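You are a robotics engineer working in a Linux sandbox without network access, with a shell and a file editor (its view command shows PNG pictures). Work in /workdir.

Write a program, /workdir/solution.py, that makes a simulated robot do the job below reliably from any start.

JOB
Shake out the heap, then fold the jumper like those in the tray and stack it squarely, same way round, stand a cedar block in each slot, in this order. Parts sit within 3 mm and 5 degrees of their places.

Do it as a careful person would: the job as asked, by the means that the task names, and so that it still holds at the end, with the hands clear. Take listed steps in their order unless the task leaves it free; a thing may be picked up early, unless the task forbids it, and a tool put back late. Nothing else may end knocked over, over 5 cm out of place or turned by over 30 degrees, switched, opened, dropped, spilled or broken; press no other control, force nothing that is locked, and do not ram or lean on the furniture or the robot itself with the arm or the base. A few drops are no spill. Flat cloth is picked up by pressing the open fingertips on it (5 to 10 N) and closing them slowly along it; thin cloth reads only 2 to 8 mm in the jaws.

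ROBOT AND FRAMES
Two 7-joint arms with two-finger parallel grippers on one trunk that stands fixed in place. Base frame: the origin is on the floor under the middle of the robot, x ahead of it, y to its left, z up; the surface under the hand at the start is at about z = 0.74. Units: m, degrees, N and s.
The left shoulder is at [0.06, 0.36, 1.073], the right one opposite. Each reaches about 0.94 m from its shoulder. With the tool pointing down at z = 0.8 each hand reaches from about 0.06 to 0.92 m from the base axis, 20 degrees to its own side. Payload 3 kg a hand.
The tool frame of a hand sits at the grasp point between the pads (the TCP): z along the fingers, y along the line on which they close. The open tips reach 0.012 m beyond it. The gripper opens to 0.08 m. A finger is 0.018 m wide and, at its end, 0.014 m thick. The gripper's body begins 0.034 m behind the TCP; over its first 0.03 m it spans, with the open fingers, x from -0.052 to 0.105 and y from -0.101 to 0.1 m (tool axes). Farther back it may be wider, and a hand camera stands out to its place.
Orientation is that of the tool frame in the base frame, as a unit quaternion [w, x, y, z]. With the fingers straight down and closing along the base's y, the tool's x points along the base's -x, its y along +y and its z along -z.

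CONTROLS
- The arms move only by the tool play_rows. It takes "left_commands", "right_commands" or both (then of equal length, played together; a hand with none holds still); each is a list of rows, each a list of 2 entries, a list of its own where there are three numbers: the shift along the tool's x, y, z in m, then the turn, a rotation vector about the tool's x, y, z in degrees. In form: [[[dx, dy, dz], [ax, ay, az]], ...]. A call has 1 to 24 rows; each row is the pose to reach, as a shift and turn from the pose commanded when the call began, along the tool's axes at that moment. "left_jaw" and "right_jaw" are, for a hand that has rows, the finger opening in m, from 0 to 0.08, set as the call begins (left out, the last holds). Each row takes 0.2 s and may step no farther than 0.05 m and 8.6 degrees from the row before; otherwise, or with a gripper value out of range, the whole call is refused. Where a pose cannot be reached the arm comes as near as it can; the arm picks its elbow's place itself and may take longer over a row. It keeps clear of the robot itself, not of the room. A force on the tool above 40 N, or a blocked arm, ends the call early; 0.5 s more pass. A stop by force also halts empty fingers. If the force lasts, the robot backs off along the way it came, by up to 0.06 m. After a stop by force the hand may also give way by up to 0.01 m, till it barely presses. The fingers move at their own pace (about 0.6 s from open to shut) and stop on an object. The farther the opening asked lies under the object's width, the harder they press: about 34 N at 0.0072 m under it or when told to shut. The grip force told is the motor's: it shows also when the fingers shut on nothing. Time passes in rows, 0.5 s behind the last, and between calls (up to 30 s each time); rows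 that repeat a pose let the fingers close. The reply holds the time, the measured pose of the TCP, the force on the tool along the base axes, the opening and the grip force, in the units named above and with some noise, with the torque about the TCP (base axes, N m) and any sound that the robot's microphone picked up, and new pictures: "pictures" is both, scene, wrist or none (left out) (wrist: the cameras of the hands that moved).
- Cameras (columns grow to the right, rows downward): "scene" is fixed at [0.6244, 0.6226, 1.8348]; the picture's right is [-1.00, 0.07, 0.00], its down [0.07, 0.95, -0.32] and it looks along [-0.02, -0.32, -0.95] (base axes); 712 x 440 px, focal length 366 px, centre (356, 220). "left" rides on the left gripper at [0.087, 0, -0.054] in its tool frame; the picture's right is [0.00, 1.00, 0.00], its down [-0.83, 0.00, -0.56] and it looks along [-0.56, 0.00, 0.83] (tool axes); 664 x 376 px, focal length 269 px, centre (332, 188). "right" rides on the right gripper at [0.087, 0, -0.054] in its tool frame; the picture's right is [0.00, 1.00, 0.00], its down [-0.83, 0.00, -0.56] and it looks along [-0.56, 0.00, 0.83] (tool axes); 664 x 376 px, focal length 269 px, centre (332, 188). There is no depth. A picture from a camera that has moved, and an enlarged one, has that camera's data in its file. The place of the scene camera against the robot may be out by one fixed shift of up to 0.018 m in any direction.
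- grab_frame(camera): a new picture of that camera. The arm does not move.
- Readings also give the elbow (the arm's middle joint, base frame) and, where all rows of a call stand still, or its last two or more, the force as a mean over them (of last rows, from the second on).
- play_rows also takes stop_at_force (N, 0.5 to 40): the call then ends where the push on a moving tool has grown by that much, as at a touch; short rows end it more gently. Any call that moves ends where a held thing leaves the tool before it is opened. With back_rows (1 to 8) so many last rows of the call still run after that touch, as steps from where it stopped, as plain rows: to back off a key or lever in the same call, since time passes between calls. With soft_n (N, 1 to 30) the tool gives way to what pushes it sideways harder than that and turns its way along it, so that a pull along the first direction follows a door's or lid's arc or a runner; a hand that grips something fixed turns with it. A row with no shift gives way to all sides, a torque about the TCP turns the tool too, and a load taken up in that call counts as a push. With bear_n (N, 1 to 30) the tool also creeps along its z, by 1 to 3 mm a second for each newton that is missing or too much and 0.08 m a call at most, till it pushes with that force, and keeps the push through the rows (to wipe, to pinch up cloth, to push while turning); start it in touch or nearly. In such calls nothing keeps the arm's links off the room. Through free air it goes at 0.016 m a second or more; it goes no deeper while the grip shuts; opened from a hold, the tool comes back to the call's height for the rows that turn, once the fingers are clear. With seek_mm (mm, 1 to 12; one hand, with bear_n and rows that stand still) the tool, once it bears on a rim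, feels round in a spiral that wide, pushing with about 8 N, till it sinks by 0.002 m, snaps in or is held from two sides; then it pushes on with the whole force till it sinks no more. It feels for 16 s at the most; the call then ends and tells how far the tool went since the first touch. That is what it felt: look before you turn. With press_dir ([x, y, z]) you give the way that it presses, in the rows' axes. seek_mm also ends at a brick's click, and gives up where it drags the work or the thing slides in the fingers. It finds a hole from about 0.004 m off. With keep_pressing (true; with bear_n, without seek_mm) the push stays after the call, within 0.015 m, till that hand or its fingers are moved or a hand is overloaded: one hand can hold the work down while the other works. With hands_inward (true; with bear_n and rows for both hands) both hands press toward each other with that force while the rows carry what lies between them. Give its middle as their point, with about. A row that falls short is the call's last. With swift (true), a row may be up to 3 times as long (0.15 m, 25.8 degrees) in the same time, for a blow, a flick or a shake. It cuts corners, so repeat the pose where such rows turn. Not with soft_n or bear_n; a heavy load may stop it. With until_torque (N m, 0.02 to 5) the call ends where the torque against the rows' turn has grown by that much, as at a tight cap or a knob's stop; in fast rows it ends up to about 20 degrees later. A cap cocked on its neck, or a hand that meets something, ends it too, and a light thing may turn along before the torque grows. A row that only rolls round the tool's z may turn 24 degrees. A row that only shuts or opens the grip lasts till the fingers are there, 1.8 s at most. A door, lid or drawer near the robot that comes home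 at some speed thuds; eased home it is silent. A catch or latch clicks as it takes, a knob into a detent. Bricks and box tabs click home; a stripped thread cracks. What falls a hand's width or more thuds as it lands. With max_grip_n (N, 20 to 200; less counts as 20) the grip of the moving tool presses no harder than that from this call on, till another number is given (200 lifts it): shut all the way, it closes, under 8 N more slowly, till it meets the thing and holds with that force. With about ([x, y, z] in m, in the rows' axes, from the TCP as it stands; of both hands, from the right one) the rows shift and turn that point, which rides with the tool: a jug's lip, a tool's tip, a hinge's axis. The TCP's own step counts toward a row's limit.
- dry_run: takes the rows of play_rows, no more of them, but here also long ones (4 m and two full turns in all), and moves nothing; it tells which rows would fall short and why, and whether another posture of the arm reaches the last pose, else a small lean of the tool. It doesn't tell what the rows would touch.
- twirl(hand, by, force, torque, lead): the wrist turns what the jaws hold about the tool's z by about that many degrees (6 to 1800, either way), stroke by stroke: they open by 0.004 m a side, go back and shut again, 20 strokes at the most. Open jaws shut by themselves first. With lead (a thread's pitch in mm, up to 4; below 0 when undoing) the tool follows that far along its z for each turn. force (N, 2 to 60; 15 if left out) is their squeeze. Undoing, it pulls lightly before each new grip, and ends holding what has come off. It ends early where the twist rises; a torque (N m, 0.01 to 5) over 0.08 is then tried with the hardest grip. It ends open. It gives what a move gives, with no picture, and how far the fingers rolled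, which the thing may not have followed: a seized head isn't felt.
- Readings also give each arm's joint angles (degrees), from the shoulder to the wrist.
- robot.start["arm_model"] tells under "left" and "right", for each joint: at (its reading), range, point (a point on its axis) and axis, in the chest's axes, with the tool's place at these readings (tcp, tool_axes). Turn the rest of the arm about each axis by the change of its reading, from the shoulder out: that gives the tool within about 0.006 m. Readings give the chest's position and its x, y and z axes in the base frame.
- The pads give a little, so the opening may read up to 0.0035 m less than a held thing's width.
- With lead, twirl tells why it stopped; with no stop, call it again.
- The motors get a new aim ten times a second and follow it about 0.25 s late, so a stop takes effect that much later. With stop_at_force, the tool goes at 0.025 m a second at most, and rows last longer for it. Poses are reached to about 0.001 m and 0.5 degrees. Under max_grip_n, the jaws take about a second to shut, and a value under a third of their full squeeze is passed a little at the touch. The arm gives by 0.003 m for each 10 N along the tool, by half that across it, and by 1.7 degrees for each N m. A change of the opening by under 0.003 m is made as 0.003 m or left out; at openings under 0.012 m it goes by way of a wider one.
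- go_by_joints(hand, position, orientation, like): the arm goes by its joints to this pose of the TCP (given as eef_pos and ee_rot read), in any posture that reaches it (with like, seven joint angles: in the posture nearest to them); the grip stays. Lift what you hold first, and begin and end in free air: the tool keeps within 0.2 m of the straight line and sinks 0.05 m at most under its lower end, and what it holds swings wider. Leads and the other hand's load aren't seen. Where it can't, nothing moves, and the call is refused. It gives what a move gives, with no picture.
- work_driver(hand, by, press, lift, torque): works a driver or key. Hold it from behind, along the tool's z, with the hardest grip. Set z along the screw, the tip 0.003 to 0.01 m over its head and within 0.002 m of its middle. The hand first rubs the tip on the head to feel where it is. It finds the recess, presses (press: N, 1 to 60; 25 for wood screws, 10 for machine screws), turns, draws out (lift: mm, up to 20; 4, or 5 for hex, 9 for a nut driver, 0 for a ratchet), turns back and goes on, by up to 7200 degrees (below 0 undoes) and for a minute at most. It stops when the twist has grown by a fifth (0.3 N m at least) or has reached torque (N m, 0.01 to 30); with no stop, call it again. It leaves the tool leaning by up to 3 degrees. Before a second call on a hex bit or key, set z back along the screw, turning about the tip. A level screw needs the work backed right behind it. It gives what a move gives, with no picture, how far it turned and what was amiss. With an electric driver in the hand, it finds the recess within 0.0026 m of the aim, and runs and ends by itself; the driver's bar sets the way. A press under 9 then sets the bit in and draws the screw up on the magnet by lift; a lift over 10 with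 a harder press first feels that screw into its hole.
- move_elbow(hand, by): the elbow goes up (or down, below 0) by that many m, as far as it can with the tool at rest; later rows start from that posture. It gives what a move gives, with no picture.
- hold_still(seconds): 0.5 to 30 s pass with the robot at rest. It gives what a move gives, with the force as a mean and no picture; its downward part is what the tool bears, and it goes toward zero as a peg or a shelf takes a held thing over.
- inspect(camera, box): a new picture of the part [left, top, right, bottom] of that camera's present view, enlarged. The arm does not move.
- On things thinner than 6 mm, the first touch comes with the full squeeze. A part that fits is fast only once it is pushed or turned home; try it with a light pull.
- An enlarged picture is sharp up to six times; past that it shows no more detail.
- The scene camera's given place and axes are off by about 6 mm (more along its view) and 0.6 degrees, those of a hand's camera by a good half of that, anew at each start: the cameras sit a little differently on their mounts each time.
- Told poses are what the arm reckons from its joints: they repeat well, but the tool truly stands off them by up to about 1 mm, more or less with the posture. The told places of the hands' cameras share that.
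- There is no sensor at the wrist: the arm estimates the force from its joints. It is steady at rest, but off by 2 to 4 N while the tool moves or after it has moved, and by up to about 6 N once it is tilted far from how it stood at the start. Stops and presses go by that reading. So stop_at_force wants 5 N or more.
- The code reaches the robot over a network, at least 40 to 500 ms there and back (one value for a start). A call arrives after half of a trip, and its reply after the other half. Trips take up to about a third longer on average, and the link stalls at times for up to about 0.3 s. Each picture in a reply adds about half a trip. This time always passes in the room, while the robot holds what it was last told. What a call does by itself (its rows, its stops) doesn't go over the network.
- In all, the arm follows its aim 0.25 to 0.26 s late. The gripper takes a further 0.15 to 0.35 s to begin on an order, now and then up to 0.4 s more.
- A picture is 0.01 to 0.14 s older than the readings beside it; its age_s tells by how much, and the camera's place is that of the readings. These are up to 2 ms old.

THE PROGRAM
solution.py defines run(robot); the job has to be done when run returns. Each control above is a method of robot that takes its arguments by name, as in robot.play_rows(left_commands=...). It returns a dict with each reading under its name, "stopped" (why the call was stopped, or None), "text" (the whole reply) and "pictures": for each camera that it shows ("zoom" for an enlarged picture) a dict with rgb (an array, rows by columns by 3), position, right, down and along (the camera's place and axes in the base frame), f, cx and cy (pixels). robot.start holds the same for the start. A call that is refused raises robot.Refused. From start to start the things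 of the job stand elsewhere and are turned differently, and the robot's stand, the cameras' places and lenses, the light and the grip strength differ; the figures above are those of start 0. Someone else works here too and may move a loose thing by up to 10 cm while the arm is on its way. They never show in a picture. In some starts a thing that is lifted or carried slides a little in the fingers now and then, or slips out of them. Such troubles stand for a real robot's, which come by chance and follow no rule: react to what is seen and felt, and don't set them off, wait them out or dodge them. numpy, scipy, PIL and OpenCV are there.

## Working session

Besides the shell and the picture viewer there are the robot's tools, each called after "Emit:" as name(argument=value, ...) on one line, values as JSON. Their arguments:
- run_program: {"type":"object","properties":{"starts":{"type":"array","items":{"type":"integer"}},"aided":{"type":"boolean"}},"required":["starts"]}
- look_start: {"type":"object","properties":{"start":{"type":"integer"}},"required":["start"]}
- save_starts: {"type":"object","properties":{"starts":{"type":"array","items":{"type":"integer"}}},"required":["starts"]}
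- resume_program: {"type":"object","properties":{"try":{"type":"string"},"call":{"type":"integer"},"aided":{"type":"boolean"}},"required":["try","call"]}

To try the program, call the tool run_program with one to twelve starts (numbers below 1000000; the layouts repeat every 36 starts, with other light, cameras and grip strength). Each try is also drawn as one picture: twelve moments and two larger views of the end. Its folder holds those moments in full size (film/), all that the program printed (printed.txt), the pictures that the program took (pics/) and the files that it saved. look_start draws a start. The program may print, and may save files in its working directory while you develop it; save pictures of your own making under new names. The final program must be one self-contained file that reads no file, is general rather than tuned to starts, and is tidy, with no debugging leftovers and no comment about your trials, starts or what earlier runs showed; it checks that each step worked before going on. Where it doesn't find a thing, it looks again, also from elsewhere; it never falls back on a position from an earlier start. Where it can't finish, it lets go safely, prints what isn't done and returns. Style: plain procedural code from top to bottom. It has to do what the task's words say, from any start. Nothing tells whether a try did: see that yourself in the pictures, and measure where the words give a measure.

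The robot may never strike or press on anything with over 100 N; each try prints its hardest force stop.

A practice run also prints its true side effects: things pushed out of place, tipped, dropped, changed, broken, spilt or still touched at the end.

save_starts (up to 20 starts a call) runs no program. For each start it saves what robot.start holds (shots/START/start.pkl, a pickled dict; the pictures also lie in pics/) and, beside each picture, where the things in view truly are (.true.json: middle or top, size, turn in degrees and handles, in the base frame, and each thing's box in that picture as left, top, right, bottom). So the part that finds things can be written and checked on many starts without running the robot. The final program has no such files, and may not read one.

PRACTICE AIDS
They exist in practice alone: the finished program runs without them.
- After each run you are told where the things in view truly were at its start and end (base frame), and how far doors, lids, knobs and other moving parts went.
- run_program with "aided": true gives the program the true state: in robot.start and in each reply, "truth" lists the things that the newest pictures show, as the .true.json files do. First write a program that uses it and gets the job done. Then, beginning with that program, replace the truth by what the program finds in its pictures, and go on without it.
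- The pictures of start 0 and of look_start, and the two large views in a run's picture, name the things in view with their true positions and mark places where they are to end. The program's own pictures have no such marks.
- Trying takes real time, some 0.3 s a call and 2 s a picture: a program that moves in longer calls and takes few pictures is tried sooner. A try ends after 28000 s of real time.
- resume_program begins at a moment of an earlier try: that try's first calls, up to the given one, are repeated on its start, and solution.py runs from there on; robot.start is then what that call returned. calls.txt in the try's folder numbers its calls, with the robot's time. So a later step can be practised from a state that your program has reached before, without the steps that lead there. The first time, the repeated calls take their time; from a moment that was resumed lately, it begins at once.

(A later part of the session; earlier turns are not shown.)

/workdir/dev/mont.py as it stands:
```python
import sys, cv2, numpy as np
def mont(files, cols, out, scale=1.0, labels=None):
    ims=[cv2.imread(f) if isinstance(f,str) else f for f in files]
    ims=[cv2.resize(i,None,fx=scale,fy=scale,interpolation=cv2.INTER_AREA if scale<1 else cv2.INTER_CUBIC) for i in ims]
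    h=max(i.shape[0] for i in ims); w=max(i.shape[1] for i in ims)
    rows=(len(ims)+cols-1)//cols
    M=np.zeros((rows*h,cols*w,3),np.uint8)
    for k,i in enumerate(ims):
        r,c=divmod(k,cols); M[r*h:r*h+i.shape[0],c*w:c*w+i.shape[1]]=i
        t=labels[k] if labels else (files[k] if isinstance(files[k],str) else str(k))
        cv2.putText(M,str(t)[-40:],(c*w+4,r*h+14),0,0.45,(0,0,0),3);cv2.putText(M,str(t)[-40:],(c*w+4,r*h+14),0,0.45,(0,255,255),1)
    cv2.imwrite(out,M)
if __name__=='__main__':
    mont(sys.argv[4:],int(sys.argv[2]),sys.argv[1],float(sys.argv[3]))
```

View /workdir/view/a.png

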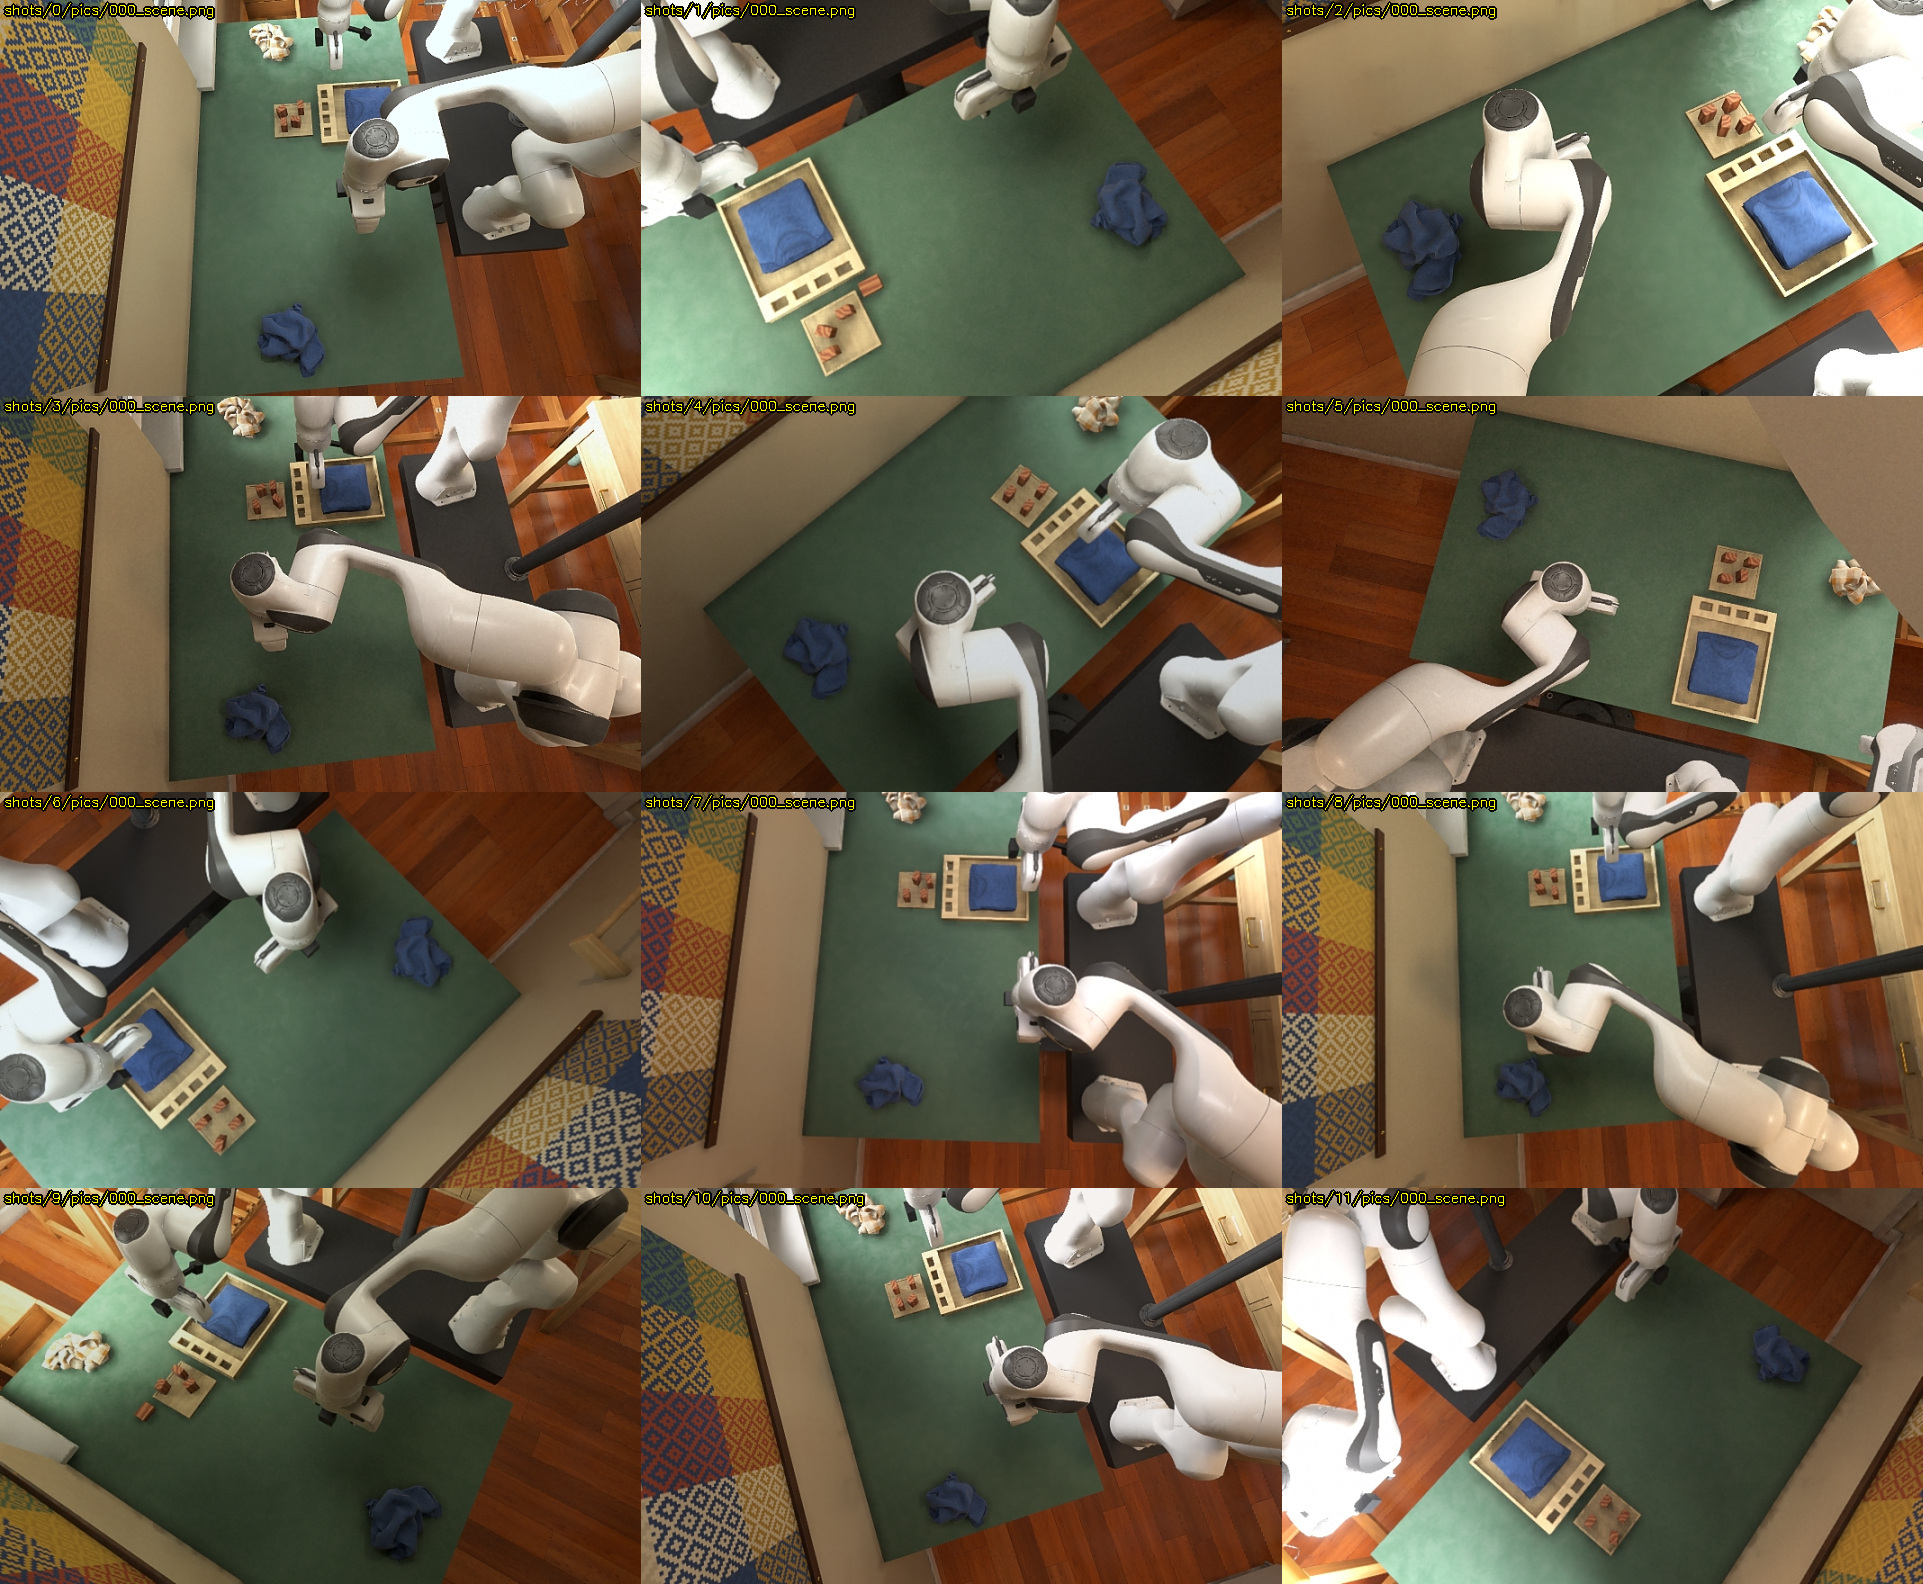

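```bash
cd /workdir; python3 - <<'E'
import json,pickle,numpy as np
for s in range(36):
    T={}
    for c in ['scene','left','right']:
        for t in json.load(open(f'shots/{s}/pics/000_{c}.true.json'))['things']:
            T[(t['name'],tuple(t['centre']))]=t
    f=[t for t in T.values() if t['name']=='folded jumper'][0]
    j=[t for t in T.values() if t['name']=='blue jumper'][0]
    o=np.array([round((f['centre'][0]-.005)/.05)*.05,round((f['centre'][1]+.008)/.05)*.05])
    print(s,o.round(2),[ (tuple((np.array(t['centre'][:2])-o).round(3).tolist()),t['centre'][2],int(t['yaw']),t['tilt']) for t in T.values() if t['name']=='cedar block'])
    c=np.array(j['centre'][:2])
    print('      ',(c-o).round(3), 'neck',(np.array(j['neck'][:2])-c).round(3), [(np.array(k[:2])-c).round(2).tolist() for k in j['own_corners']], j['top_z'])
E
```

```text
0 [ 0.4  -0.05] [((0.281, 0.024), 0.773, -12, 0), ((0.324, 0.034), 0.773, -90, 0), ((0.26, -0.034), 0.773, -90, 0), ((0.33, -0.022), 0.773, -151, 0)]
       [0.327 0.747] neck [-0.062 -0.004] [[-0.02, -0.09], [-0.06, 0.12], [0.01, 0.05], [0.05, -0.01]] 0.83
1 [ 0.45 -0.4 ] [((0.26, 0.034), 0.773, -90, 0), ((0.277, -0.022), 0.773, 46, 0), ((0.232, 0.107), 0.751, 179, 90), ((0.324, -0.034), 0.773, -90, 0)]
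       [0.365 0.738] neck [-0.06  -0.018] [[0.0, -0.09], [-0.08, 0.1], [-0.01, 0.05], [0.05, 0.01]] 0.83
2 [ 0.4  -0.45] [((0.277, 0.012), 0.773, 142, 0), ((0.323, 0.031), 0.773, -92, 0), ((0.257, -0.035), 0.773, -92, 0), ((0.321, -0.037), 0.773, -92, 0)]
       [0.347 0.747] neck [-0.051 -0.036] [[0.03, -0.09], [-0.11, 0.07], [-0.02, 0.05], [0.05, 0.02]] 0.83
3 [ 0.4  -0.35] [((0.248, 0.02), 0.773, -48, 0), ((0.324, 0.034), 0.773, -90, 0), ((0.26, -0.034), 0.773, -90, 0), ((0.303, -0.029), 0.773, 23, 0)]
       [0.366 0.737] neck [-0.062 -0.008] [[-0.02, -0.09], [-0.06, 0.11], [0.0, 0.05], [0.05, -0.0]] 0.83
4 [ 0.45 -0.4 ] [((0.255, 0.032), 0.773, -81, 0), ((0.318, 0.041), 0.773, -81, 0), ((0.265, -0.036), 0.773, -81, 0), ((0.328, -0.026), 0.773, -81, 0)]
       [0.326 0.718] neck [-0.056 -0.029] [[0.02, -0.09], [-0.1, 0.08], [-0.02, 0.05], [0.05, 0.02]] 0.83
5 [ 0.4  -0.35] [((0.26, 0.034), 0.773, -90, 0), ((0.324, 0.034), 0.773, -90, 0), ((0.278, -0.013), 0.773, -169, 0), ((0.324, -0.034), 0.773, -90, 0)]
       [0.346 0.723] neck [-0.047 -0.041] [[0.04, -0.09], [-0.11, 0.06], [-0.03, 0.04], [0.05, 0.03]] 0.83
6 [ 0.4  -0.45] [((0.26, 0.034), 0.773, -90, 0), ((0.324, 0.034), 0.773, -90, 0), ((0.26, -0.034), 0.773, -90, 0), ((0.336, -0.038), 0.773, -54, 0)]
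       [0.341 0.75 ] neck [-0.061 -0.012] [[-0.01, -0.09], [-0.07, 0.11], [-0.0, 0.05], [0.06, 0.0]] 0.83
7 [ 0.45 -0.4 ] [((0.26, 0.034), 0.773, -90, 0), ((0.324, 0.034), 0.773, -90, 0), ((0.243, -0.023), 0.773, 105, 0), ((0.29, -0.035), 0.773, -112, 0)]
       [0.35  0.709] neck [-0.049 -0.04 ] [[0.03, -0.09], [-0.11, 0.06], [-0.03, 0.05], [0.05, 0.03]] 0.83
8 [ 0.4  -0.45] [((0.26, 0.034), 0.773, -90, 0), ((0.314, 0.017), 0.773, -176, 0), ((0.26, -0.034), 0.773, -90, 0), ((0.324, -0.034), 0.773, -90, 0)]
       [0.411 0.724] neck [-0.062  0.004] [[-0.03, -0.09], [-0.04, 0.12], [0.01, 0.05], [0.05, -0.02]] 0.83
9 [ 0.4  -0.35] [((0.324, -0.049), 0.773, -170, 0), ((0.279, 0.023), 0.773, 159, 0), ((0.26, -0.034), 0.773, -90, 0), ((0.411, -0.056), 0.751, -91, 90)]
       [0.306 0.729] neck [-0.058 -0.024] [[0.01, -0.09], [-0.09, 0.09], [-0.01, 0.05], [0.05, 0.01]] 0.83
10 [ 0.4  -0.35] [((0.276, 0.034), 0.773, 28, 0), ((0.324, 0.034), 0.773, -90, 0), ((0.26, -0.034), 0.773, -90, 0), ((0.324, -0.034), 0.773, -90, 0)]
       [0.34  0.766] neck [-0.062 -0.009] [[-0.01, -0.09], [-0.07, 0.11], [0.0, 0.05], [0.05, -0.0]] 0.83
11 [ 0.4  -0.45] [((0.26, 0.034), 0.773, -90, 0), ((0.324, 0.034), 0.773, -90, 0), ((0.26, -0.034), 0.773, -90, 0), ((0.337, -0.027), 0.773, -63, 0)]
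       [0.409 0.738] neck [-0.06  -0.018] [[-0.0, -0.09], [-0.08, 0.1], [-0.01, 0.05], [0.05, 0.0]] 0.83
12 [ 0.4 -0.3] [((0.26, 0.034), 0.773, -90, 0), ((0.32, 0.005), 0.773, 75, 0), ((0.26, -0.034), 0.773, -90, 0), ((0.303, -0.048), 0.773, 13, 0)]
       [0.365 0.739] neck [-0.06  -0.014] [[-0.01, -0.09], [-0.07, 0.11], [-0.0, 0.05], [0.05, 0.0]] 0.83
13 [ 0.5  -0.35] [((0.26, 0.034), 0.773, -90, 0), ((0.324, 0.034), 0.773, -90, 0), ((0.26, -0.034), 0.773, -90, 0), ((0.324, -0.034), 0.773, -90, 0)]
       [0.282 0.761] neck [-0.062 -0.006] [[-0.02, -0.09], [-0.06, 0.11], [0.0, 0.05], [0.05, -0.01]] 0.83
14 [ 0.4  -0.45] [((0.26, 0.034), 0.773, -90, 0), ((0.324, 0.034), 0.773, -90, 0), ((0.26, -0.034), 0.773, -90, 0), ((0.336, -0.036), 0.773, -63, 0)]
       [0.299 0.73 ] neck [-0.062 -0.005] [[-0.02, -0.09], [-0.06, 0.12], [0.01, 0.05], [0.05, -0.01]] 0.83
15 [ 0.4  -0.25] [((0.26, 0.034), 0.773, -90, 0), ((0.324, 0.034), 0.773, -90, 0), ((0.263, -0.025), 0.773, -117, 0), ((0.325, -0.018), 0.773, 22, 0)]
       [0.381 0.749] neck [-0.053 -0.032] [[0.02, -0.09], [-0.1, 0.08], [-0.02, 0.05], [0.05, 0.02]] 0.83
16 [ 0.4  -0.45] [((0.26, 0.034), 0.773, -90, 0), ((0.324, 0.034), 0.773, -90, 0), ((0.26, -0.034), 0.773, -90, 0), ((0.324, -0.015), 0.773, 170, 0)]
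       [0.378 0.743] neck [-0.058 -0.024] [[0.01, -0.09], [-0.09, 0.09], [-0.01, 0.05], [0.05, 0.01]] 0.83
17 [ 0.45 -0.3 ] [((0.279, 0.011), 0.773, 88, 0), ((0.324, 0.034), 0.773, -90, 0), ((0.369, 0.081), 0.765, 143, 0), ((0.3, -0.043), 0.773, -46, 0)]
       [0.38 0.71] neck [-0.051 -0.037] [[0.03, -0.09], [-0.11, 0.07], [-0.02, 0.05], [0.05, 0.02]] 0.83
18 [ 0.4  -0.55] [((0.26, 0.034), 0.773, -90, 0), ((0.324, 0.034), 0.773, -90, 0), ((0.276, -0.033), 0.773, -7, 0), ((0.324, -0.034), 0.773, -90, 0)]
       [0.369 0.718] neck [-0.061 -0.015] [[-0.01, -0.09], [-0.08, 0.1], [-0.0, 0.05], [0.05, 0.0]] 0.83
19 [ 0.45 -0.3 ] [((0.26, 0.034), 0.773, -90, 0), ((0.324, 0.034), 0.773, -90, 0), ((0.26, -0.034), 0.773, -90, 0), ((0.308, -0.034), 0.773, 135, 0)]
       [0.339 0.719] neck [-0.056 -0.029] [[0.02, -0.09], [-0.1, 0.08], [-0.02, 0.05], [0.05, 0.02]] 0.83
20 [ 0.35 -0.45] [((0.26, 0.034), 0.773, -90, 0), ((0.324, 0.034), 0.773, -90, 0), ((0.26, -0.034), 0.773, -90, 0), ((0.302, -0.04), 0.773, 107, 0)]
       [0.378 0.682] neck [-0.048 -0.039] [[0.04, -0.09], [-0.11, 0.06], [-0.03, 0.05], [0.05, 0.03]] 0.83
21 [ 0.35 -0.7 ] [((0.26, 0.034), 0.773, -90, 0), ((0.324, 0.034), 0.773, -90, 0), ((0.26, -0.034), 0.773, -90, 0), ((0.324, -0.034), 0.773, -90, 0)]
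       [0.333 0.762] neck [-0.051 -0.037] [[0.03, -0.09], [-0.11, 0.07], [-0.02, 0.05], [0.05, 0.02]] 0.83
22 [ 0.45 -0.35] [((0.26, 0.034), 0.773, -90, 0), ((0.324, 0.034), 0.773, -90, 0), ((0.28, -0.03), 0.773, -96, 0), ((0.335, -0.038), 0.773, 147, 0)]
       [0.379 0.687] neck [-0.062 -0.01 ] [[-0.01, -0.09], [-0.07, 0.11], [-0.0, 0.05], [0.05, -0.0]] 0.83
23 [ 0.45 -0.35] [((0.26, 0.034), 0.773, -90, 0), ((0.33, 0.039), 0.773, -40, 0), ((0.26, -0.034), 0.773, -90, 0), ((0.324, -0.034), 0.773, -90, 0)]
       [0.384 0.737] neck [-0.062 -0.01 ] [[-0.01, -0.09], [-0.07, 0.11], [0.0, 0.05], [0.05, -0.0]] 0.83
24 [ 0.45 -0.3 ] [((0.26, 0.034), 0.773, -90, 0), ((0.311, 0.035), 0.773, -168, 0), ((0.257, -0.016), 0.773, -141, 0), ((0.324, -0.034), 0.773, -90, 0)]
       [0.305 0.738] neck [-0.062  0.005] [[-0.04, -0.09], [-0.04, 0.12], [0.01, 0.05], [0.05, -0.02]] 0.83
25 [ 0.4 -0.3] [((0.252, 0.033), 0.773, -87, 0), ((0.316, 0.037), 0.773, -87, 0), ((0.256, -0.035), 0.773, -87, 0), ((0.303, -0.041), 0.773, -86, 0)]
       [0.334 0.703] neck [-0.059 -0.02 ] [[0.0, -0.09], [-0.08, 0.1], [-0.01, 0.05], [0.05, 0.01]] 0.83
26 [ 0.4  -0.25] [((0.26, 0.034), 0.773, -90, 0), ((0.324, 0.034), 0.773, -90, 0), ((0.285, -0.019), 0.773, 97, 0), ((0.326, -0.023), 0.773, 77, 0)]
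       [0.306 0.709] neck [-0.056 -0.029] [[0.02, -0.09], [-0.1, 0.08], [-0.02, 0.05], [0.05, 0.01]] 0.83
27 [ 0.45 -0.4 ] [((0.26, 0.034), 0.773, -90, 0), ((0.324, 0.034), 0.773, -90, 0), ((0.26, -0.034), 0.773, -90, 0), ((0.324, -0.034), 0.773, -90, 0)]
       [0.296 0.779] neck [-0.058 -0.021] [[0.01, -0.09], [-0.09, 0.09], [-0.01, 0.05], [0.05, 0.01]] 0.83
28 [ 0.35 -0.5 ] [((0.258, 0.019), 0.773, -97, 0), ((0.325, 0.036), 0.773, -93, 0), ((0.258, -0.029), 0.773, -93, 0), ((0.322, -0.032), 0.773, -93, 0)]
       [0.339 0.77 ] neck [-0.057 -0.026] [[0.01, -0.09], [-0.09, 0.09], [-0.01, 0.05], [0.05, 0.01]] 0.83
29 [ 0.4  -0.35] [((0.26, 0.041), 0.773, -94, 0), ((0.324, 0.036), 0.773, -94, 0), ((0.256, -0.027), 0.773, -94, 0), ((0.317, -0.05), 0.773, 177, 0)]
       [0.419 0.762] neck [-0.062 -0.006] [[-0.02, -0.09], [-0.06, 0.11], [0.0, 0.05], [0.05, -0.01]] 0.83
30 [ 0.4  -0.55] [((0.26, 0.034), 0.773, -90, 0), ((0.324, 0.034), 0.773, -90, 0), ((0.246, -0.016), 0.773, 64, 0), ((0.324, -0.034), 0.773, -90, 0)]
       [0.381 0.735] neck [-0.062 -0.01 ] [[-0.01, -0.09], [-0.07, 0.11], [0.0, 0.05], [0.05, -0.0]] 0.83
31 [ 0.4 -0.4] [((0.26, 0.034), 0.773, -90, 0), ((0.324, 0.034), 0.773, -90, 0), ((0.26, -0.034), 0.773, -90, 0), ((0.324, -0.034), 0.773, -90, 0)]
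       [0.339 0.747] neck [-0.063  0.   ] [[-0.03, -0.09], [-0.05, 0.12], [0.01, 0.05], [0.05, -0.01]] 0.83
32 [ 0.4 -0.3] [((0.247, 0.034), 0.773, 111, 0), ((0.303, -0.024), 0.773, -85, 0), ((0.26, -0.034), 0.773, -90, 0), ((0.344, -0.04), 0.773, 86, 0)]
       [0.314 0.743] neck [-0.062  0.006] [[-0.03, -0.09], [-0.04, 0.12], [0.01, 0.05], [0.05, -0.02]] 0.83
33 [ 0.4  -0.25] [((0.262, 0.039), 0.773, -93, 0), ((0.316, 0.014), 0.773, 3, 0), ((0.258, -0.029), 0.773, -93, 0), ((0.322, -0.032), 0.773, -93, 0)]
       [0.296 0.747] neck [-0.054 -0.032] [[0.02, -0.09], [-0.1, 0.08], [-0.02, 0.05], [0.05, 0.02]] 0.83
34 [ 0.4  -0.15] [((0.26, 0.034), 0.773, -90, 0), ((0.324, 0.034), 0.773, -90, 0), ((0.282, -0.03), 0.773, -116, 0), ((0.324, -0.034), 0.773, -90, 0)]
       [0.394 0.752] neck [-0.059 -0.019] [[0.0, -0.09], [-0.08, 0.1], [-0.01, 0.05], [0.05, 0.01]] 0.83
35 [ 0.45 -0.4 ] [((0.26, 0.034), 0.773, -90, 0), ((0.324, 0.034), 0.773, -90, 0), ((0.26, -0.034), 0.773, -90, 0), ((0.324, -0.034), 0.773, -90, 0)]
       [0.343 0.721] neck [-0.046 -0.043] [[0.04, -0.08], [-0.12, 0.05], [-0.03, 0.04], [0.05, 0.03]] 0.83
```

View /workdir/view/b.png

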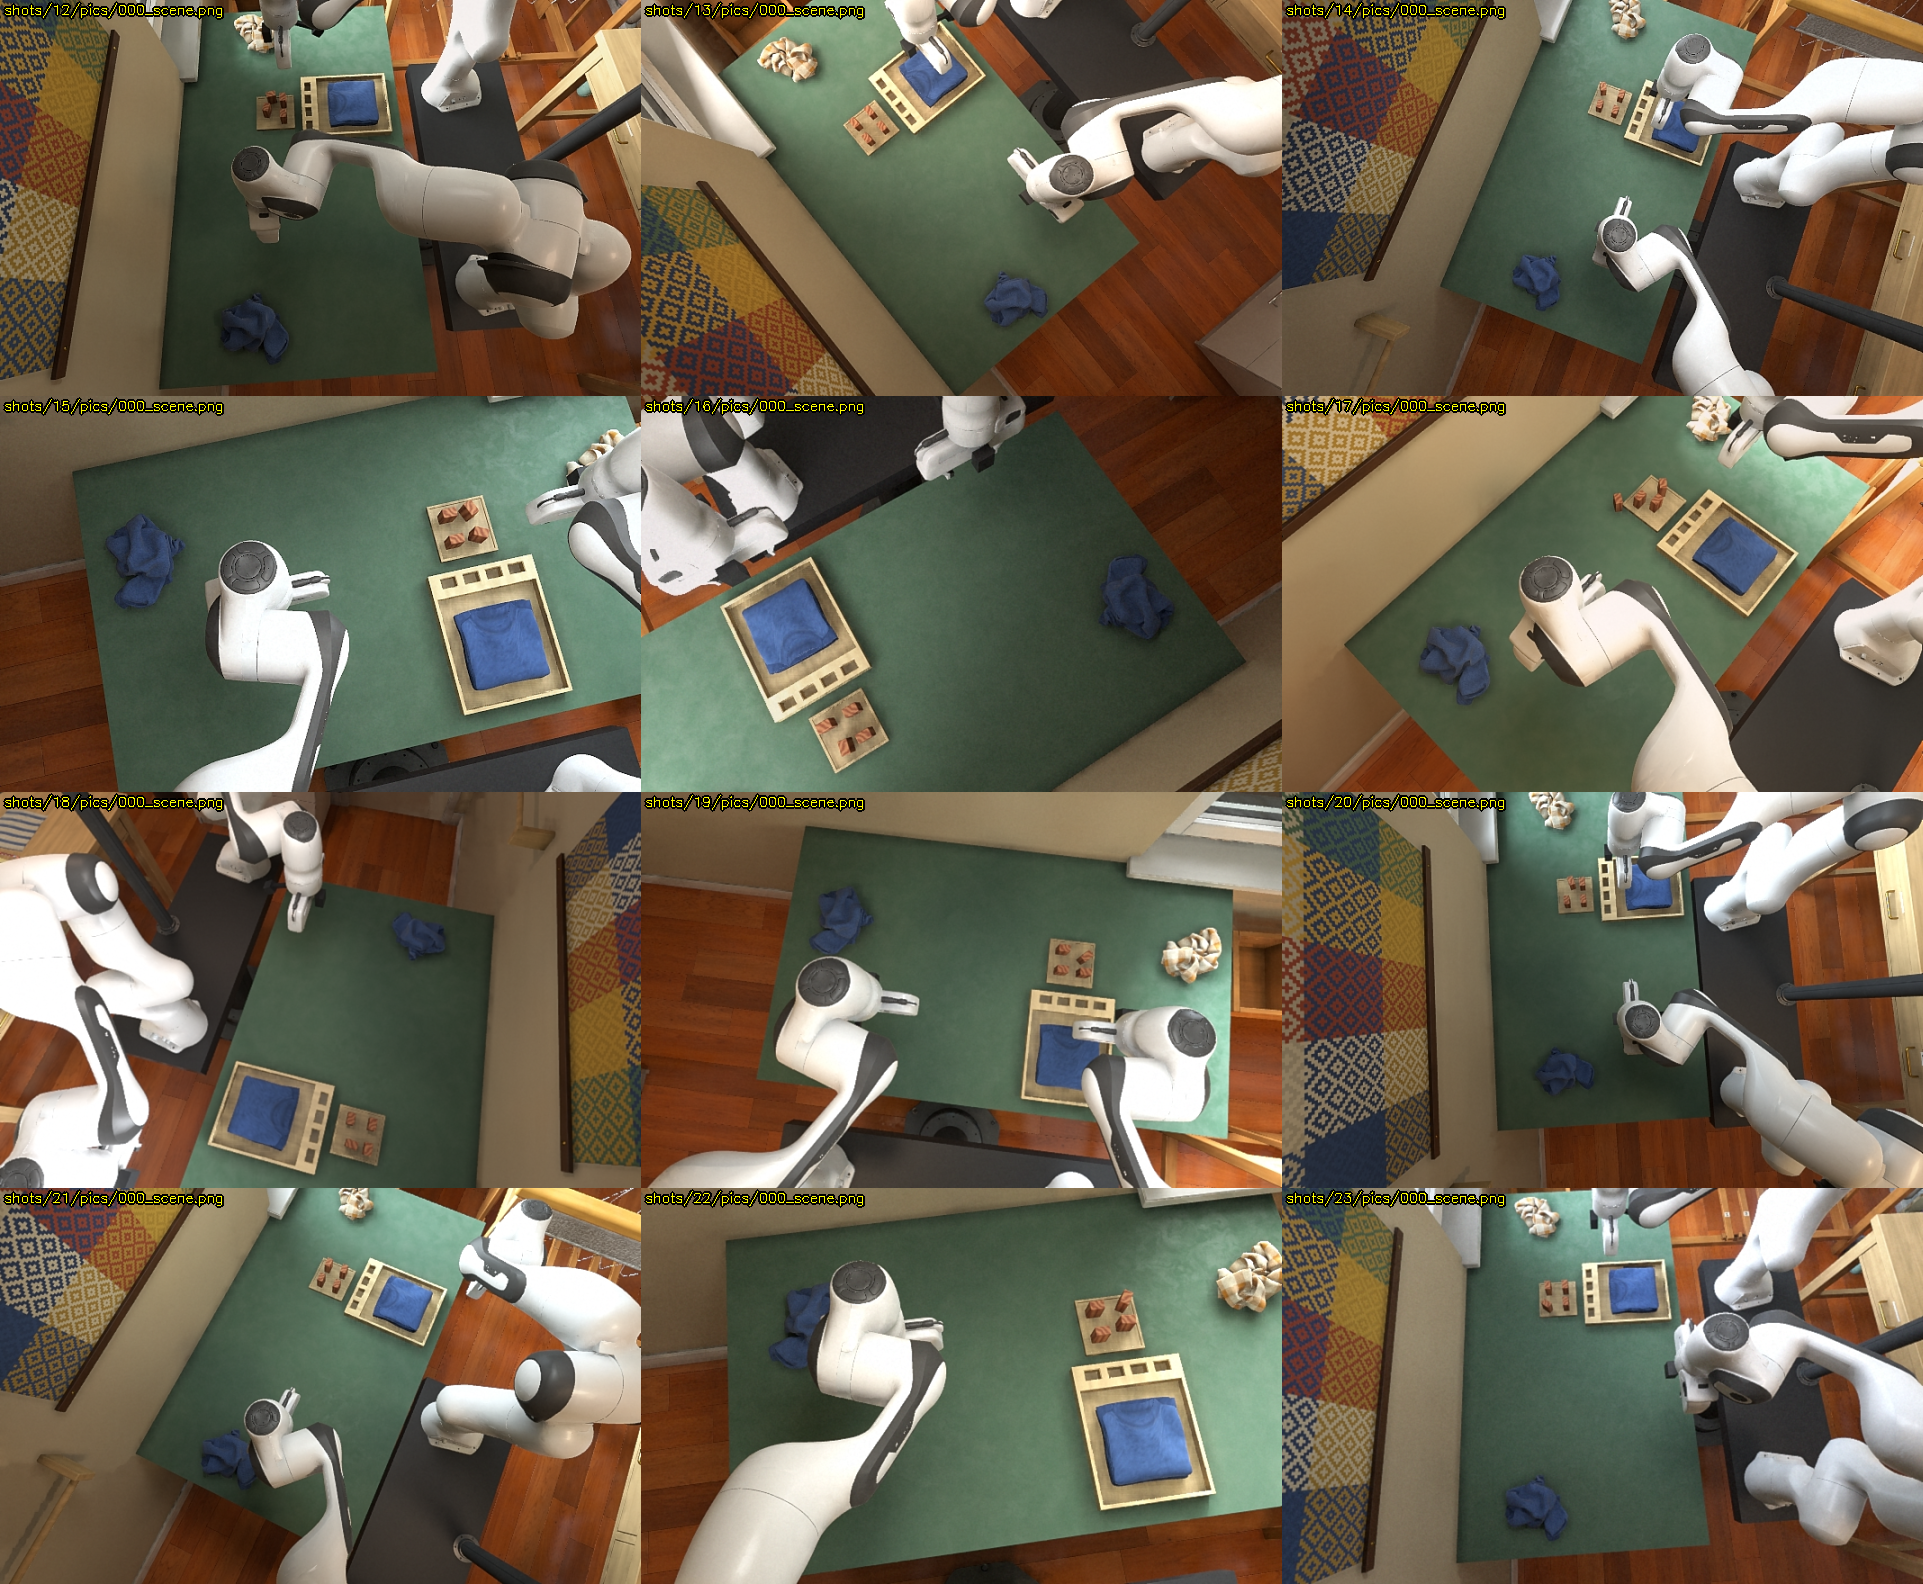

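```bash
cd /workdir; cat > dev/lib0.py <<'E'
import numpy as np, cv2, pickle
from scipy.spatial.transform import Rotation as Rot, Slerp
S={}
def quat_R(q): return Rot.from_quat([q[1],q[2],q[3],q[0]]).as_matrix()
def down(yaw=0.0,pitch=0.0,roll=0.0):
    # pitch>0: fingers lean towards the direction yaw (forwards)
    return (Rot.from_euler('z',yaw,degrees=True)*Rot.from_euler('y',-pitch,degrees=True)*Rot.from_euler('x',roll,degrees=True)).as_matrix()@np.diag([-1.,1,-1])
def begin(robot):
    S['robot']=robot; S['last']=robot.start; S['cmd']={}
    for h in ('left','right'): sync(h)
def pos(h): return np.array(S['last'][h+'_eef_pos'],float)
def rot(h): return quat_R(S['last'][h+'_ee_rot'])
def sync(h): S['cmd'][h]=(pos(h),rot(h))
def play(paths,jaw=None,**kw):
    n=max(len(p) for p in paths.values())
    for i0 in range(0,n,24):
        a=dict(kw)
        if i0+24<n: a.pop('pictures',None)
        for h,p in paths.items():
            p=list(p)+[p[-1]]*(n-len(p)); p0,R0=S['cmd'][h]
            a[h+'_commands']=[[(R0.T@(x-p0)).tolist(),Rot.from_matrix(R0.T@R).as_rotvec(degrees=True).tolist()] for x,R in p[i0:i0+24]]
            if jaw and h in jaw and i0==0: a[h+'_jaw']=jaw[h]
            S['cmd'][h]=p[i0:i0+24][-1]
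        r=S['robot'].play_rows(**a); S['last']=r
        for h in paths:
            if r['stopped'] or 'bear_n' in kw or np.linalg.norm(pos(h)-S['cmd'][h][0])>0.01: sync(h)
        if r['stopped']: print('STOP',r['stopped']); break
    return r
def seg(a,b,n):
    rv=Rot.from_matrix(b[1]@a[1].T).as_rotvec()
    return [(a[0]+(b[0]-a[0])*k/n, Rot.from_rotvec(rv*k/n).as_matrix()@a[1]) for k in range(1,n+1)]
def nrows(a,b,step,turn):
    return max(1,int(np.ceil(max(np.linalg.norm(b[0]-a[0])/step,np.degrees(Rot.from_matrix(b[1]@a[1].T).magnitude())/turn)-1e-9)))
def move(goals,step=0.045,turn=8.0,hold=0,jaw=None,**kw):
    # goals: hand -> list of (p,R)
    cur={h:S['cmd'][h] for h in goals}; paths={h:[] for h in goals}
    goals={h:(g if isinstance(g,list) else [g]) for h,g in goals.items()}
    for k in range(max(len(g) for g in goals.values())):
        nx={}
        for h,g in goals.items():
            p,R=g[min(k,len(g)-1)]; nx[h]=(np.array(p,float),cur[h][1] if R is None else R)
        n=max(nrows(cur[h],nx[h],step,turn) for h in goals)
        for h in goals: paths[h]+=seg(cur[h],nx[h],n)
        cur=nx
    for h in goals: paths[h]+=[paths[h][-1]]*hold
    return play(paths,jaw,**kw)
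def grip(jaw,n=1,**kw): return play({h:[S['cmd'][h]]*n for h in jaw},jaw,**kw)
def proj(c,P):
    d=np.asarray(P,float)-c['position']; z=d@c['along']
    return np.stack([c['cx']+c['f']*(d@c['right'])/z,c['cy']+c['f']*(d@c['down'])/z],-1)
def zoom(cam,c,P,r):
    uv=proj(c,P); k=r*c['f']/((np.asarray(P)-c['position'])@c['along']); H,W=c['rgb'].shape[:2]
    box=[int(max(0,uv[0]-k)),int(max(0,uv[1]-k)),int(min(W,uv[0]+k)),int(min(H,uv[1]+k))]
    return S['robot'].inspect(camera=cam,box=box)
def thing(name,r=None):
    return [t for t in (r or S['last'])['truth'] if t['name']==name]
def rep(tag=''):
    r=S['last']; print(tag,'t',r['t'],*[f"{h[0]}:{r[h+'_eef_pos']} F{r[h+'_ft_force']} w{r[h+'_width']}" for h in ('left','right')])
E
cat dev/lib0.py - > solution.py <<'E'
def run(robot):
    begin(robot)
    j=thing('blue jumper')[0]; tr=thing('woollens tray')[0]
    print(robot.start['truth'])
    c=np.array(j['centre']); t=np.array(tr['centre'])
    r=move({'left':([c[0]-0.02,c[1],1.0],down(0,-20)),'right':([t[0]+0.03,t[1],1.03],down(0,-25))},pictures='both')
    print(r['text']); print(r.keys())
    z=zoom('left',r['pictures']['left'],c,0.14); print(z['text'],{k:(v if k!='rgb' else v.shape) for k,v in z['pictures']['zoom'].items()})
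    zoom('right',r['pictures']['right'],t+[-0.03,0,0.04],0.12)
    zoom('right',r['pictures']['right'],t+[0.13,0,0.015],0.12)
    r=move({'left':([0.25,0.65,1.15],down(0)),'right':([0.25,-0.7,1.15],down(0))},pictures='both')
    print(r['text'])
    zoom('scene',r['pictures']['scene'],c,0.15)
    zoom('scene',r['pictures']['scene'],t,0.2)
    r=move({'right':[([t[0]+0.1,t[1]-0.2,1.1],down(0)),([t[0]+0.1,t[1]-0.13,0.9],down(90,15))]},pictures='wrist')
    print(r['text'])
    r=move({'right':[([t[0]+0.1,t[1]-0.2,1.1],down(0)),([t[0]+0.22,t[1],0.92],down(0,-20))]},pictures='wrist')
    print(r['text'])
E
```

```text
(no output)
```

Emit:
run_program(starts=[3], aided=true)

```text
start 3: the program ran to its end; ended at 22 s after 9 calls; force stops 0; side effects: none; picture: runs/003_start3/film.png
truly, at the start (base frame, m): blue jumper middle [0.766, 0.387, 0.766], its own corners (two of the hem, then the upper outer ends) [[0.75, 0.295, 0.742], [0.703, 0.499, 0.744], [0.768, 0.441, 0.744], [0.82, 0.383, 0.741]], the middle of its top edge [0.704, 0.379, 0.742], 19% lying open; cedar block middle [0.648, -0.33, 0.773], turned -48.0 degrees; cedar block middle [0.724, -0.316, 0.773], turned -90.0 degrees; cedar block middle [0.66, -0.384, 0.773], turned -90.0 degrees; cedar block middle [0.703, -0.379, 0.773], turned 23.0 degrees; folded jumper middle [0.406, -0.358, 0.786], turned -89.0 degrees; woollens tray middle [0.432, -0.36, 0.755], turned -90.0 degrees; folded jumper middle [0.403, -0.359, 0.761], turned -91.0 degrees; cedar block board middle [0.692, -0.35, 0.746], turned -90.0 degrees
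truly, at the end (base frame, m): blue jumper middle [0.766, 0.387, 0.766], its own corners (two of the hem, then the upper outer ends) [[0.75, 0.295, 0.742], [0.703, 0.499, 0.744], [0.768, 0.441, 0.744], [0.82, 0.383, 0.741]], the middle of its top edge [0.704, 0.379, 0.742], 19% lying open; cedar block middle [0.648, -0.33, 0.773], turned -48.0 degrees; cedar block middle [0.724, -0.316, 0.773], turned -90.0 degrees; cedar block middle [0.66, -0.384, 0.773], turned -90.0 degrees; cedar block middle [0.703, -0.379, 0.773], turned 23.0 degrees; cedar block board middle [0.692, -0.35, 0.746], turned -90.0 degrees; woollens tray middle [0.432, -0.36, 0.755], turned -90.0 degrees; folded jumper middle [0.406, -0.358, 0.786], turned -89.0 degrees; folded jumper middle [0.403, -0.359, 0.761], turned -91.0 degrees; towel middle [0.762, -0.712, 0.76], its own corners [[0.815, -0.798, 0.741], [0.81, -0.7, 0.741], [0.722, -0.644, 0.741], [0.695, -0.715, 0.741]], 17% lying open
: array([ 0.2461, -0.005 , -0.9693]), 'f': 438.3, 'cx': 330.4, 'cy': 185.6, 'age_s': 0.021, 'rgb': (376, 664, 3)}
t: 9.6
left_eef_pos: [0.2512, 0.6499, 1.1497]
left_ee_rot: [0.0, 0.0, 1.0, -0.002]
left_ft_force: [-1.1, -0.9, 1.4]
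left_moment: [0.05, -0.21, 0.09]
left_width: 0.08
left_grip_force: 0.0
left_joint angles: [-23.4, -43.6, -25.8, 142.1, -17.6, 79.1, -39.2]
left_elbow: [-0.105, 0.328, 1.3532]
right_eef_pos: [0.2491, -0.6997, 1.1504]
right_ee_rot: [-0.001, 0.001, 1.0, 0.001]
right_ft_force: [-2.6, -0.1, -0.9]
right_moment: [-0.17, -0.28, -0.03]
right_width: 0.08
right_grip_force: 0.1
right_joint angles: [-20.3, -37.5, -32.6, 136.3, -19.6, 77.4, -42.6]
right_elbow: [-0.084, -0.354, 1.3661]
left joints allow a turn about the tool's z of: [210.0, -240.0]
right joints allow a turn about the tool's z of: [180.0, -210.0]
chest position: [-0.0001, -0.0003, 1.0731]
chest axes: [[1.0, 0.0, 0.0001], [0.0, 1.0, 0.0001], [-0.0001, -0.0001, 1.0]]
t: 16.3
left_eef_pos: [0.2519, 0.6497, 1.1499]
left_ee_rot: [0.0, 0.0, 1.0, -0.002]
left_ft_force: [-0.5, -0.7, 1.5]
left_moment: [0.1, -0.19, -0.06]
left_width: 0.08
left_grip_force: 0.1
left_joint angles: [-23.4, -43.6, -25.7, 142.1, -17.6, 79.1, -39.1]
left_elbow: [-0.105, 0.328, 1.3532]
right_eef_pos: [0.5315, -0.4902, 0.9003]
right_ee_rot: [-0.091, 0.701, -0.701, -0.092]
right_ft_force: [-0.6, -0.5, -0.1]
right_moment: [-0.18, -0.15, 0.09]
right_width: 0.08
right_grip_force: 0.0
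right_joint angles: [-0.6, 8.8, -18.1, 135.1, 24.6, 44.2, -127.5]
right_elbow: [0.1859, -0.387, 1.3729]
right joints allow a turn about the tool's z of: [250.0, -80.0]
chest position: [0.0001, -0.0002, 1.0731]
chest axes: [[1.0, 0.0001, 0.0], [-0.0001, 1.0, 0.0], [0.0, 0.0, 1.0]]
t: 21.2
left_eef_pos: [0.2518, 0.6498, 1.15]
left_ee_rot: [0.0, 0.0, 1.0, -0.002]
left_ft_force: [-1.3, 0.1, 0.6]
left_moment: [0.07, -0.29, -0.06]
left_width: 0.08
left_grip_force: 0.0
left_joint angles: [-23.4, -43.5, -25.7, 142.1, -17.6, 79.0, -39.1]
left_elbow: [-0.104, 0.3281, 1.3532]
right_eef_pos: [0.6513, -0.36, 0.9196]
right_ee_rot: [-0.176, 0.002, 0.984, 0.0]
right_ft_force: [-2.8, 0.2, -2.1]
right_moment: [-0.04, -0.27, 0.11]
right_width: 0.08
right_grip_force: 0.1
right_joint angles: [8.1, 29.1, -9.4, 98.3, 4.5, 73.2, -2.8]
right_elbow: [0.2851, -0.3421, 1.3092]
right joints allow a turn about the tool's z of: [130.0, -220.0]
chest position: [-0.0002, -0.0003, 1.0731]
chest axes: [[1.0, 0.0001, 0.0002], [-0.0001, 1.0, 0.0002], [-0.0002, -0.0002, 1.0]]
```

```bash
cd /workdir; ls -R runs/003_start3; cat runs/003_start3/calls.txt | cut -c1-300; head -c 5000 runs/003_start3/printed.txt | tail -c 2600; python3 dev/mont.py view/a.png 3 1 runs/003_start3/pics/*.png
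```

```text
runs/003_start3:
calls.txt
film
film.png
pics
printed.txt
solution.py

runs/003_start3/film:
00_0s.png
01_0s.png
02_3s.png
03_3s.png
04_3s.png
05_10s.png
06_10s.png
07_16s.png
08_16s.png
09_16s.png
10_22s.png
11_22s.png

runs/003_start3/pics:
000_left.json
000_left.png
000_right.json
000_right.png
000_scene.json
000_scene.png
001_left.json
001_left.png
001_right.json
001_right.png
001_scene.json
001_scene.png
002_zoom.json
002_zoom.png
003_zoom.json
003_zoom.png
004_zoom.json
004_zoom.png
005_left.json
005_left.png
005_right.json
005_right.png
005_scene.json
005_scene.png
006_zoom.json
006_zoom.png
007_zoom.json
007_zoom.png
008_right.json
008_right.png
010_right.json
010_right.png
1 3.0 s play_rows
2 3.9 s inspect
3 4.5 s inspect
4 5.1 s inspect
5 9.6 s play_rows
6 10.6 s inspect
7 11.1 s inspect
8 16.3 s play_rows
9 21.2 s play_rows
 'left_width', 'left_grip_force', 'left_joint angles', 'left_elbow', 'right_eef_pos', 'right_ee_rot', 'right_ft_force', 'right_moment', 'right_width', 'right_grip_force', 'right_joint angles', 'right_elbow', "left joints allow a turn about the tool's z of", "right joints allow a turn about the tool's z of", 'chest position', 'chest axes', 'truth', 'pictures'])
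1.63 times; it has an f, cx and cy of its own {'position': array([0.6837, 0.3868, 1.0815]), 'right': array([ 4.e-04,  1.e+00, -5.e-03]), 'down': array([9.693e-01, 8.000e-04, 2.461e-01]), 'along': array([ 0.2461, -0.005 , -0.9693]), 'f': 438.3, 'cx': 330.4, 'cy': 185.6, 'age_s': 0.021, 'rgb': (376, 664, 3)}
t: 9.6
left_eef_pos: [0.2512, 0.6499, 1.1497]
left_ee_rot: [0.0, 0.0, 1.0, -0.002]
left_ft_force: [-1.1, -0.9, 1.4]
left_moment: [0.05, -0.21, 0.09]
left_width: 0.08
left_grip_force: 0.0
left_joint angles: [-23.4, -43.6, -25.8, 142.1, -17.6, 79.1, -39.2]
left_elbow: [-0.105, 0.328, 1.3532]
right_eef_pos: [0.2491, -0.6997, 1.1504]
right_ee_rot: [-0.001, 0.001, 1.0, 0.001]
right_ft_force: [-2.6, -0.1, -0.9]
right_moment: [-0.17, -0.28, -0.03]
right_width: 0.08
right_grip_force: 0.1
right_joint angles: [-20.3, -37.5, -32.6, 136.3, -19.6, 77.4, -42.6]
right_elbow: [-0.084, -0.354, 1.3661]
left joints allow a turn about the tool's z of: [210.0, -240.0]
right joints allow a turn about the tool's z of: [180.0, -210.0]
chest position: [-0.0001, -0.0003, 1.0731]
chest axes: [[1.0, 0.0, 0.0001], [0.0, 1.0, 0.0001], [-0.0001, -0.0001, 1.0]]
t: 16.3
left_eef_pos: [0.2519, 0.6497, 1.1499]
left_ee_rot: [0.0, 0.0, 1.0, -0.002]
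left_ft_force: [-0.5, -0.7, 1.5]
left_moment: [0.1, -0.19, -0.06]
left_width: 0.08
left_grip_force: 0.1
left_joint angles: [-23.4, -43.6, -25.7, 142.1, -17.6, 79.1, -39.1]
left_elbow: [-0.105, 0.328, 1.3532]
right_eef_pos: [0.5315, -0.4902, 0.9003]
right_ee_rot: [-0.091, 0.701, -0.701, -0.092]
right_ft_force: [-0.6, -0.5, -0.1]
right_moment: [-0.18, -0.15, 0.09]
right_width: 0.08
right_grip_force: 0.0
right_joint angles: [-0.6, 8.8, -18.1, 135.1, 24.6, 44.2, -127.5]
right_elbow: [0.1859, -0.387, 1.3729]
right joints allow a turn about the tool's z of: [250.0, -80.0]
chest position: [0.0001, -0.0002, 1.0731]
chest axes: [[1.0, 0.0001, 0.0], [-0.0001, 1.0, 0.0], [0.0, 0.0, 1.0]]
t: 21.2
left_eef_pos: [0.2518, 0.6498, 1.15]
left_ee_rot: [0.0, 0.0, 1.0, -0.002]
left_ft_force: [-1.3, 0.1, 0.6]
left_moment: [0.07, -0.29, -0.06]
left_width: 0.08
left_grip_force: 0.0
left_joint angles: [-23.4, -43.5, -25.7, 142.1, -17.6, 79.0, -39.1]
left_elbow: [-0.104, 0.3281, 1.3532]
right_eef_pos: [0.6513, -0
```

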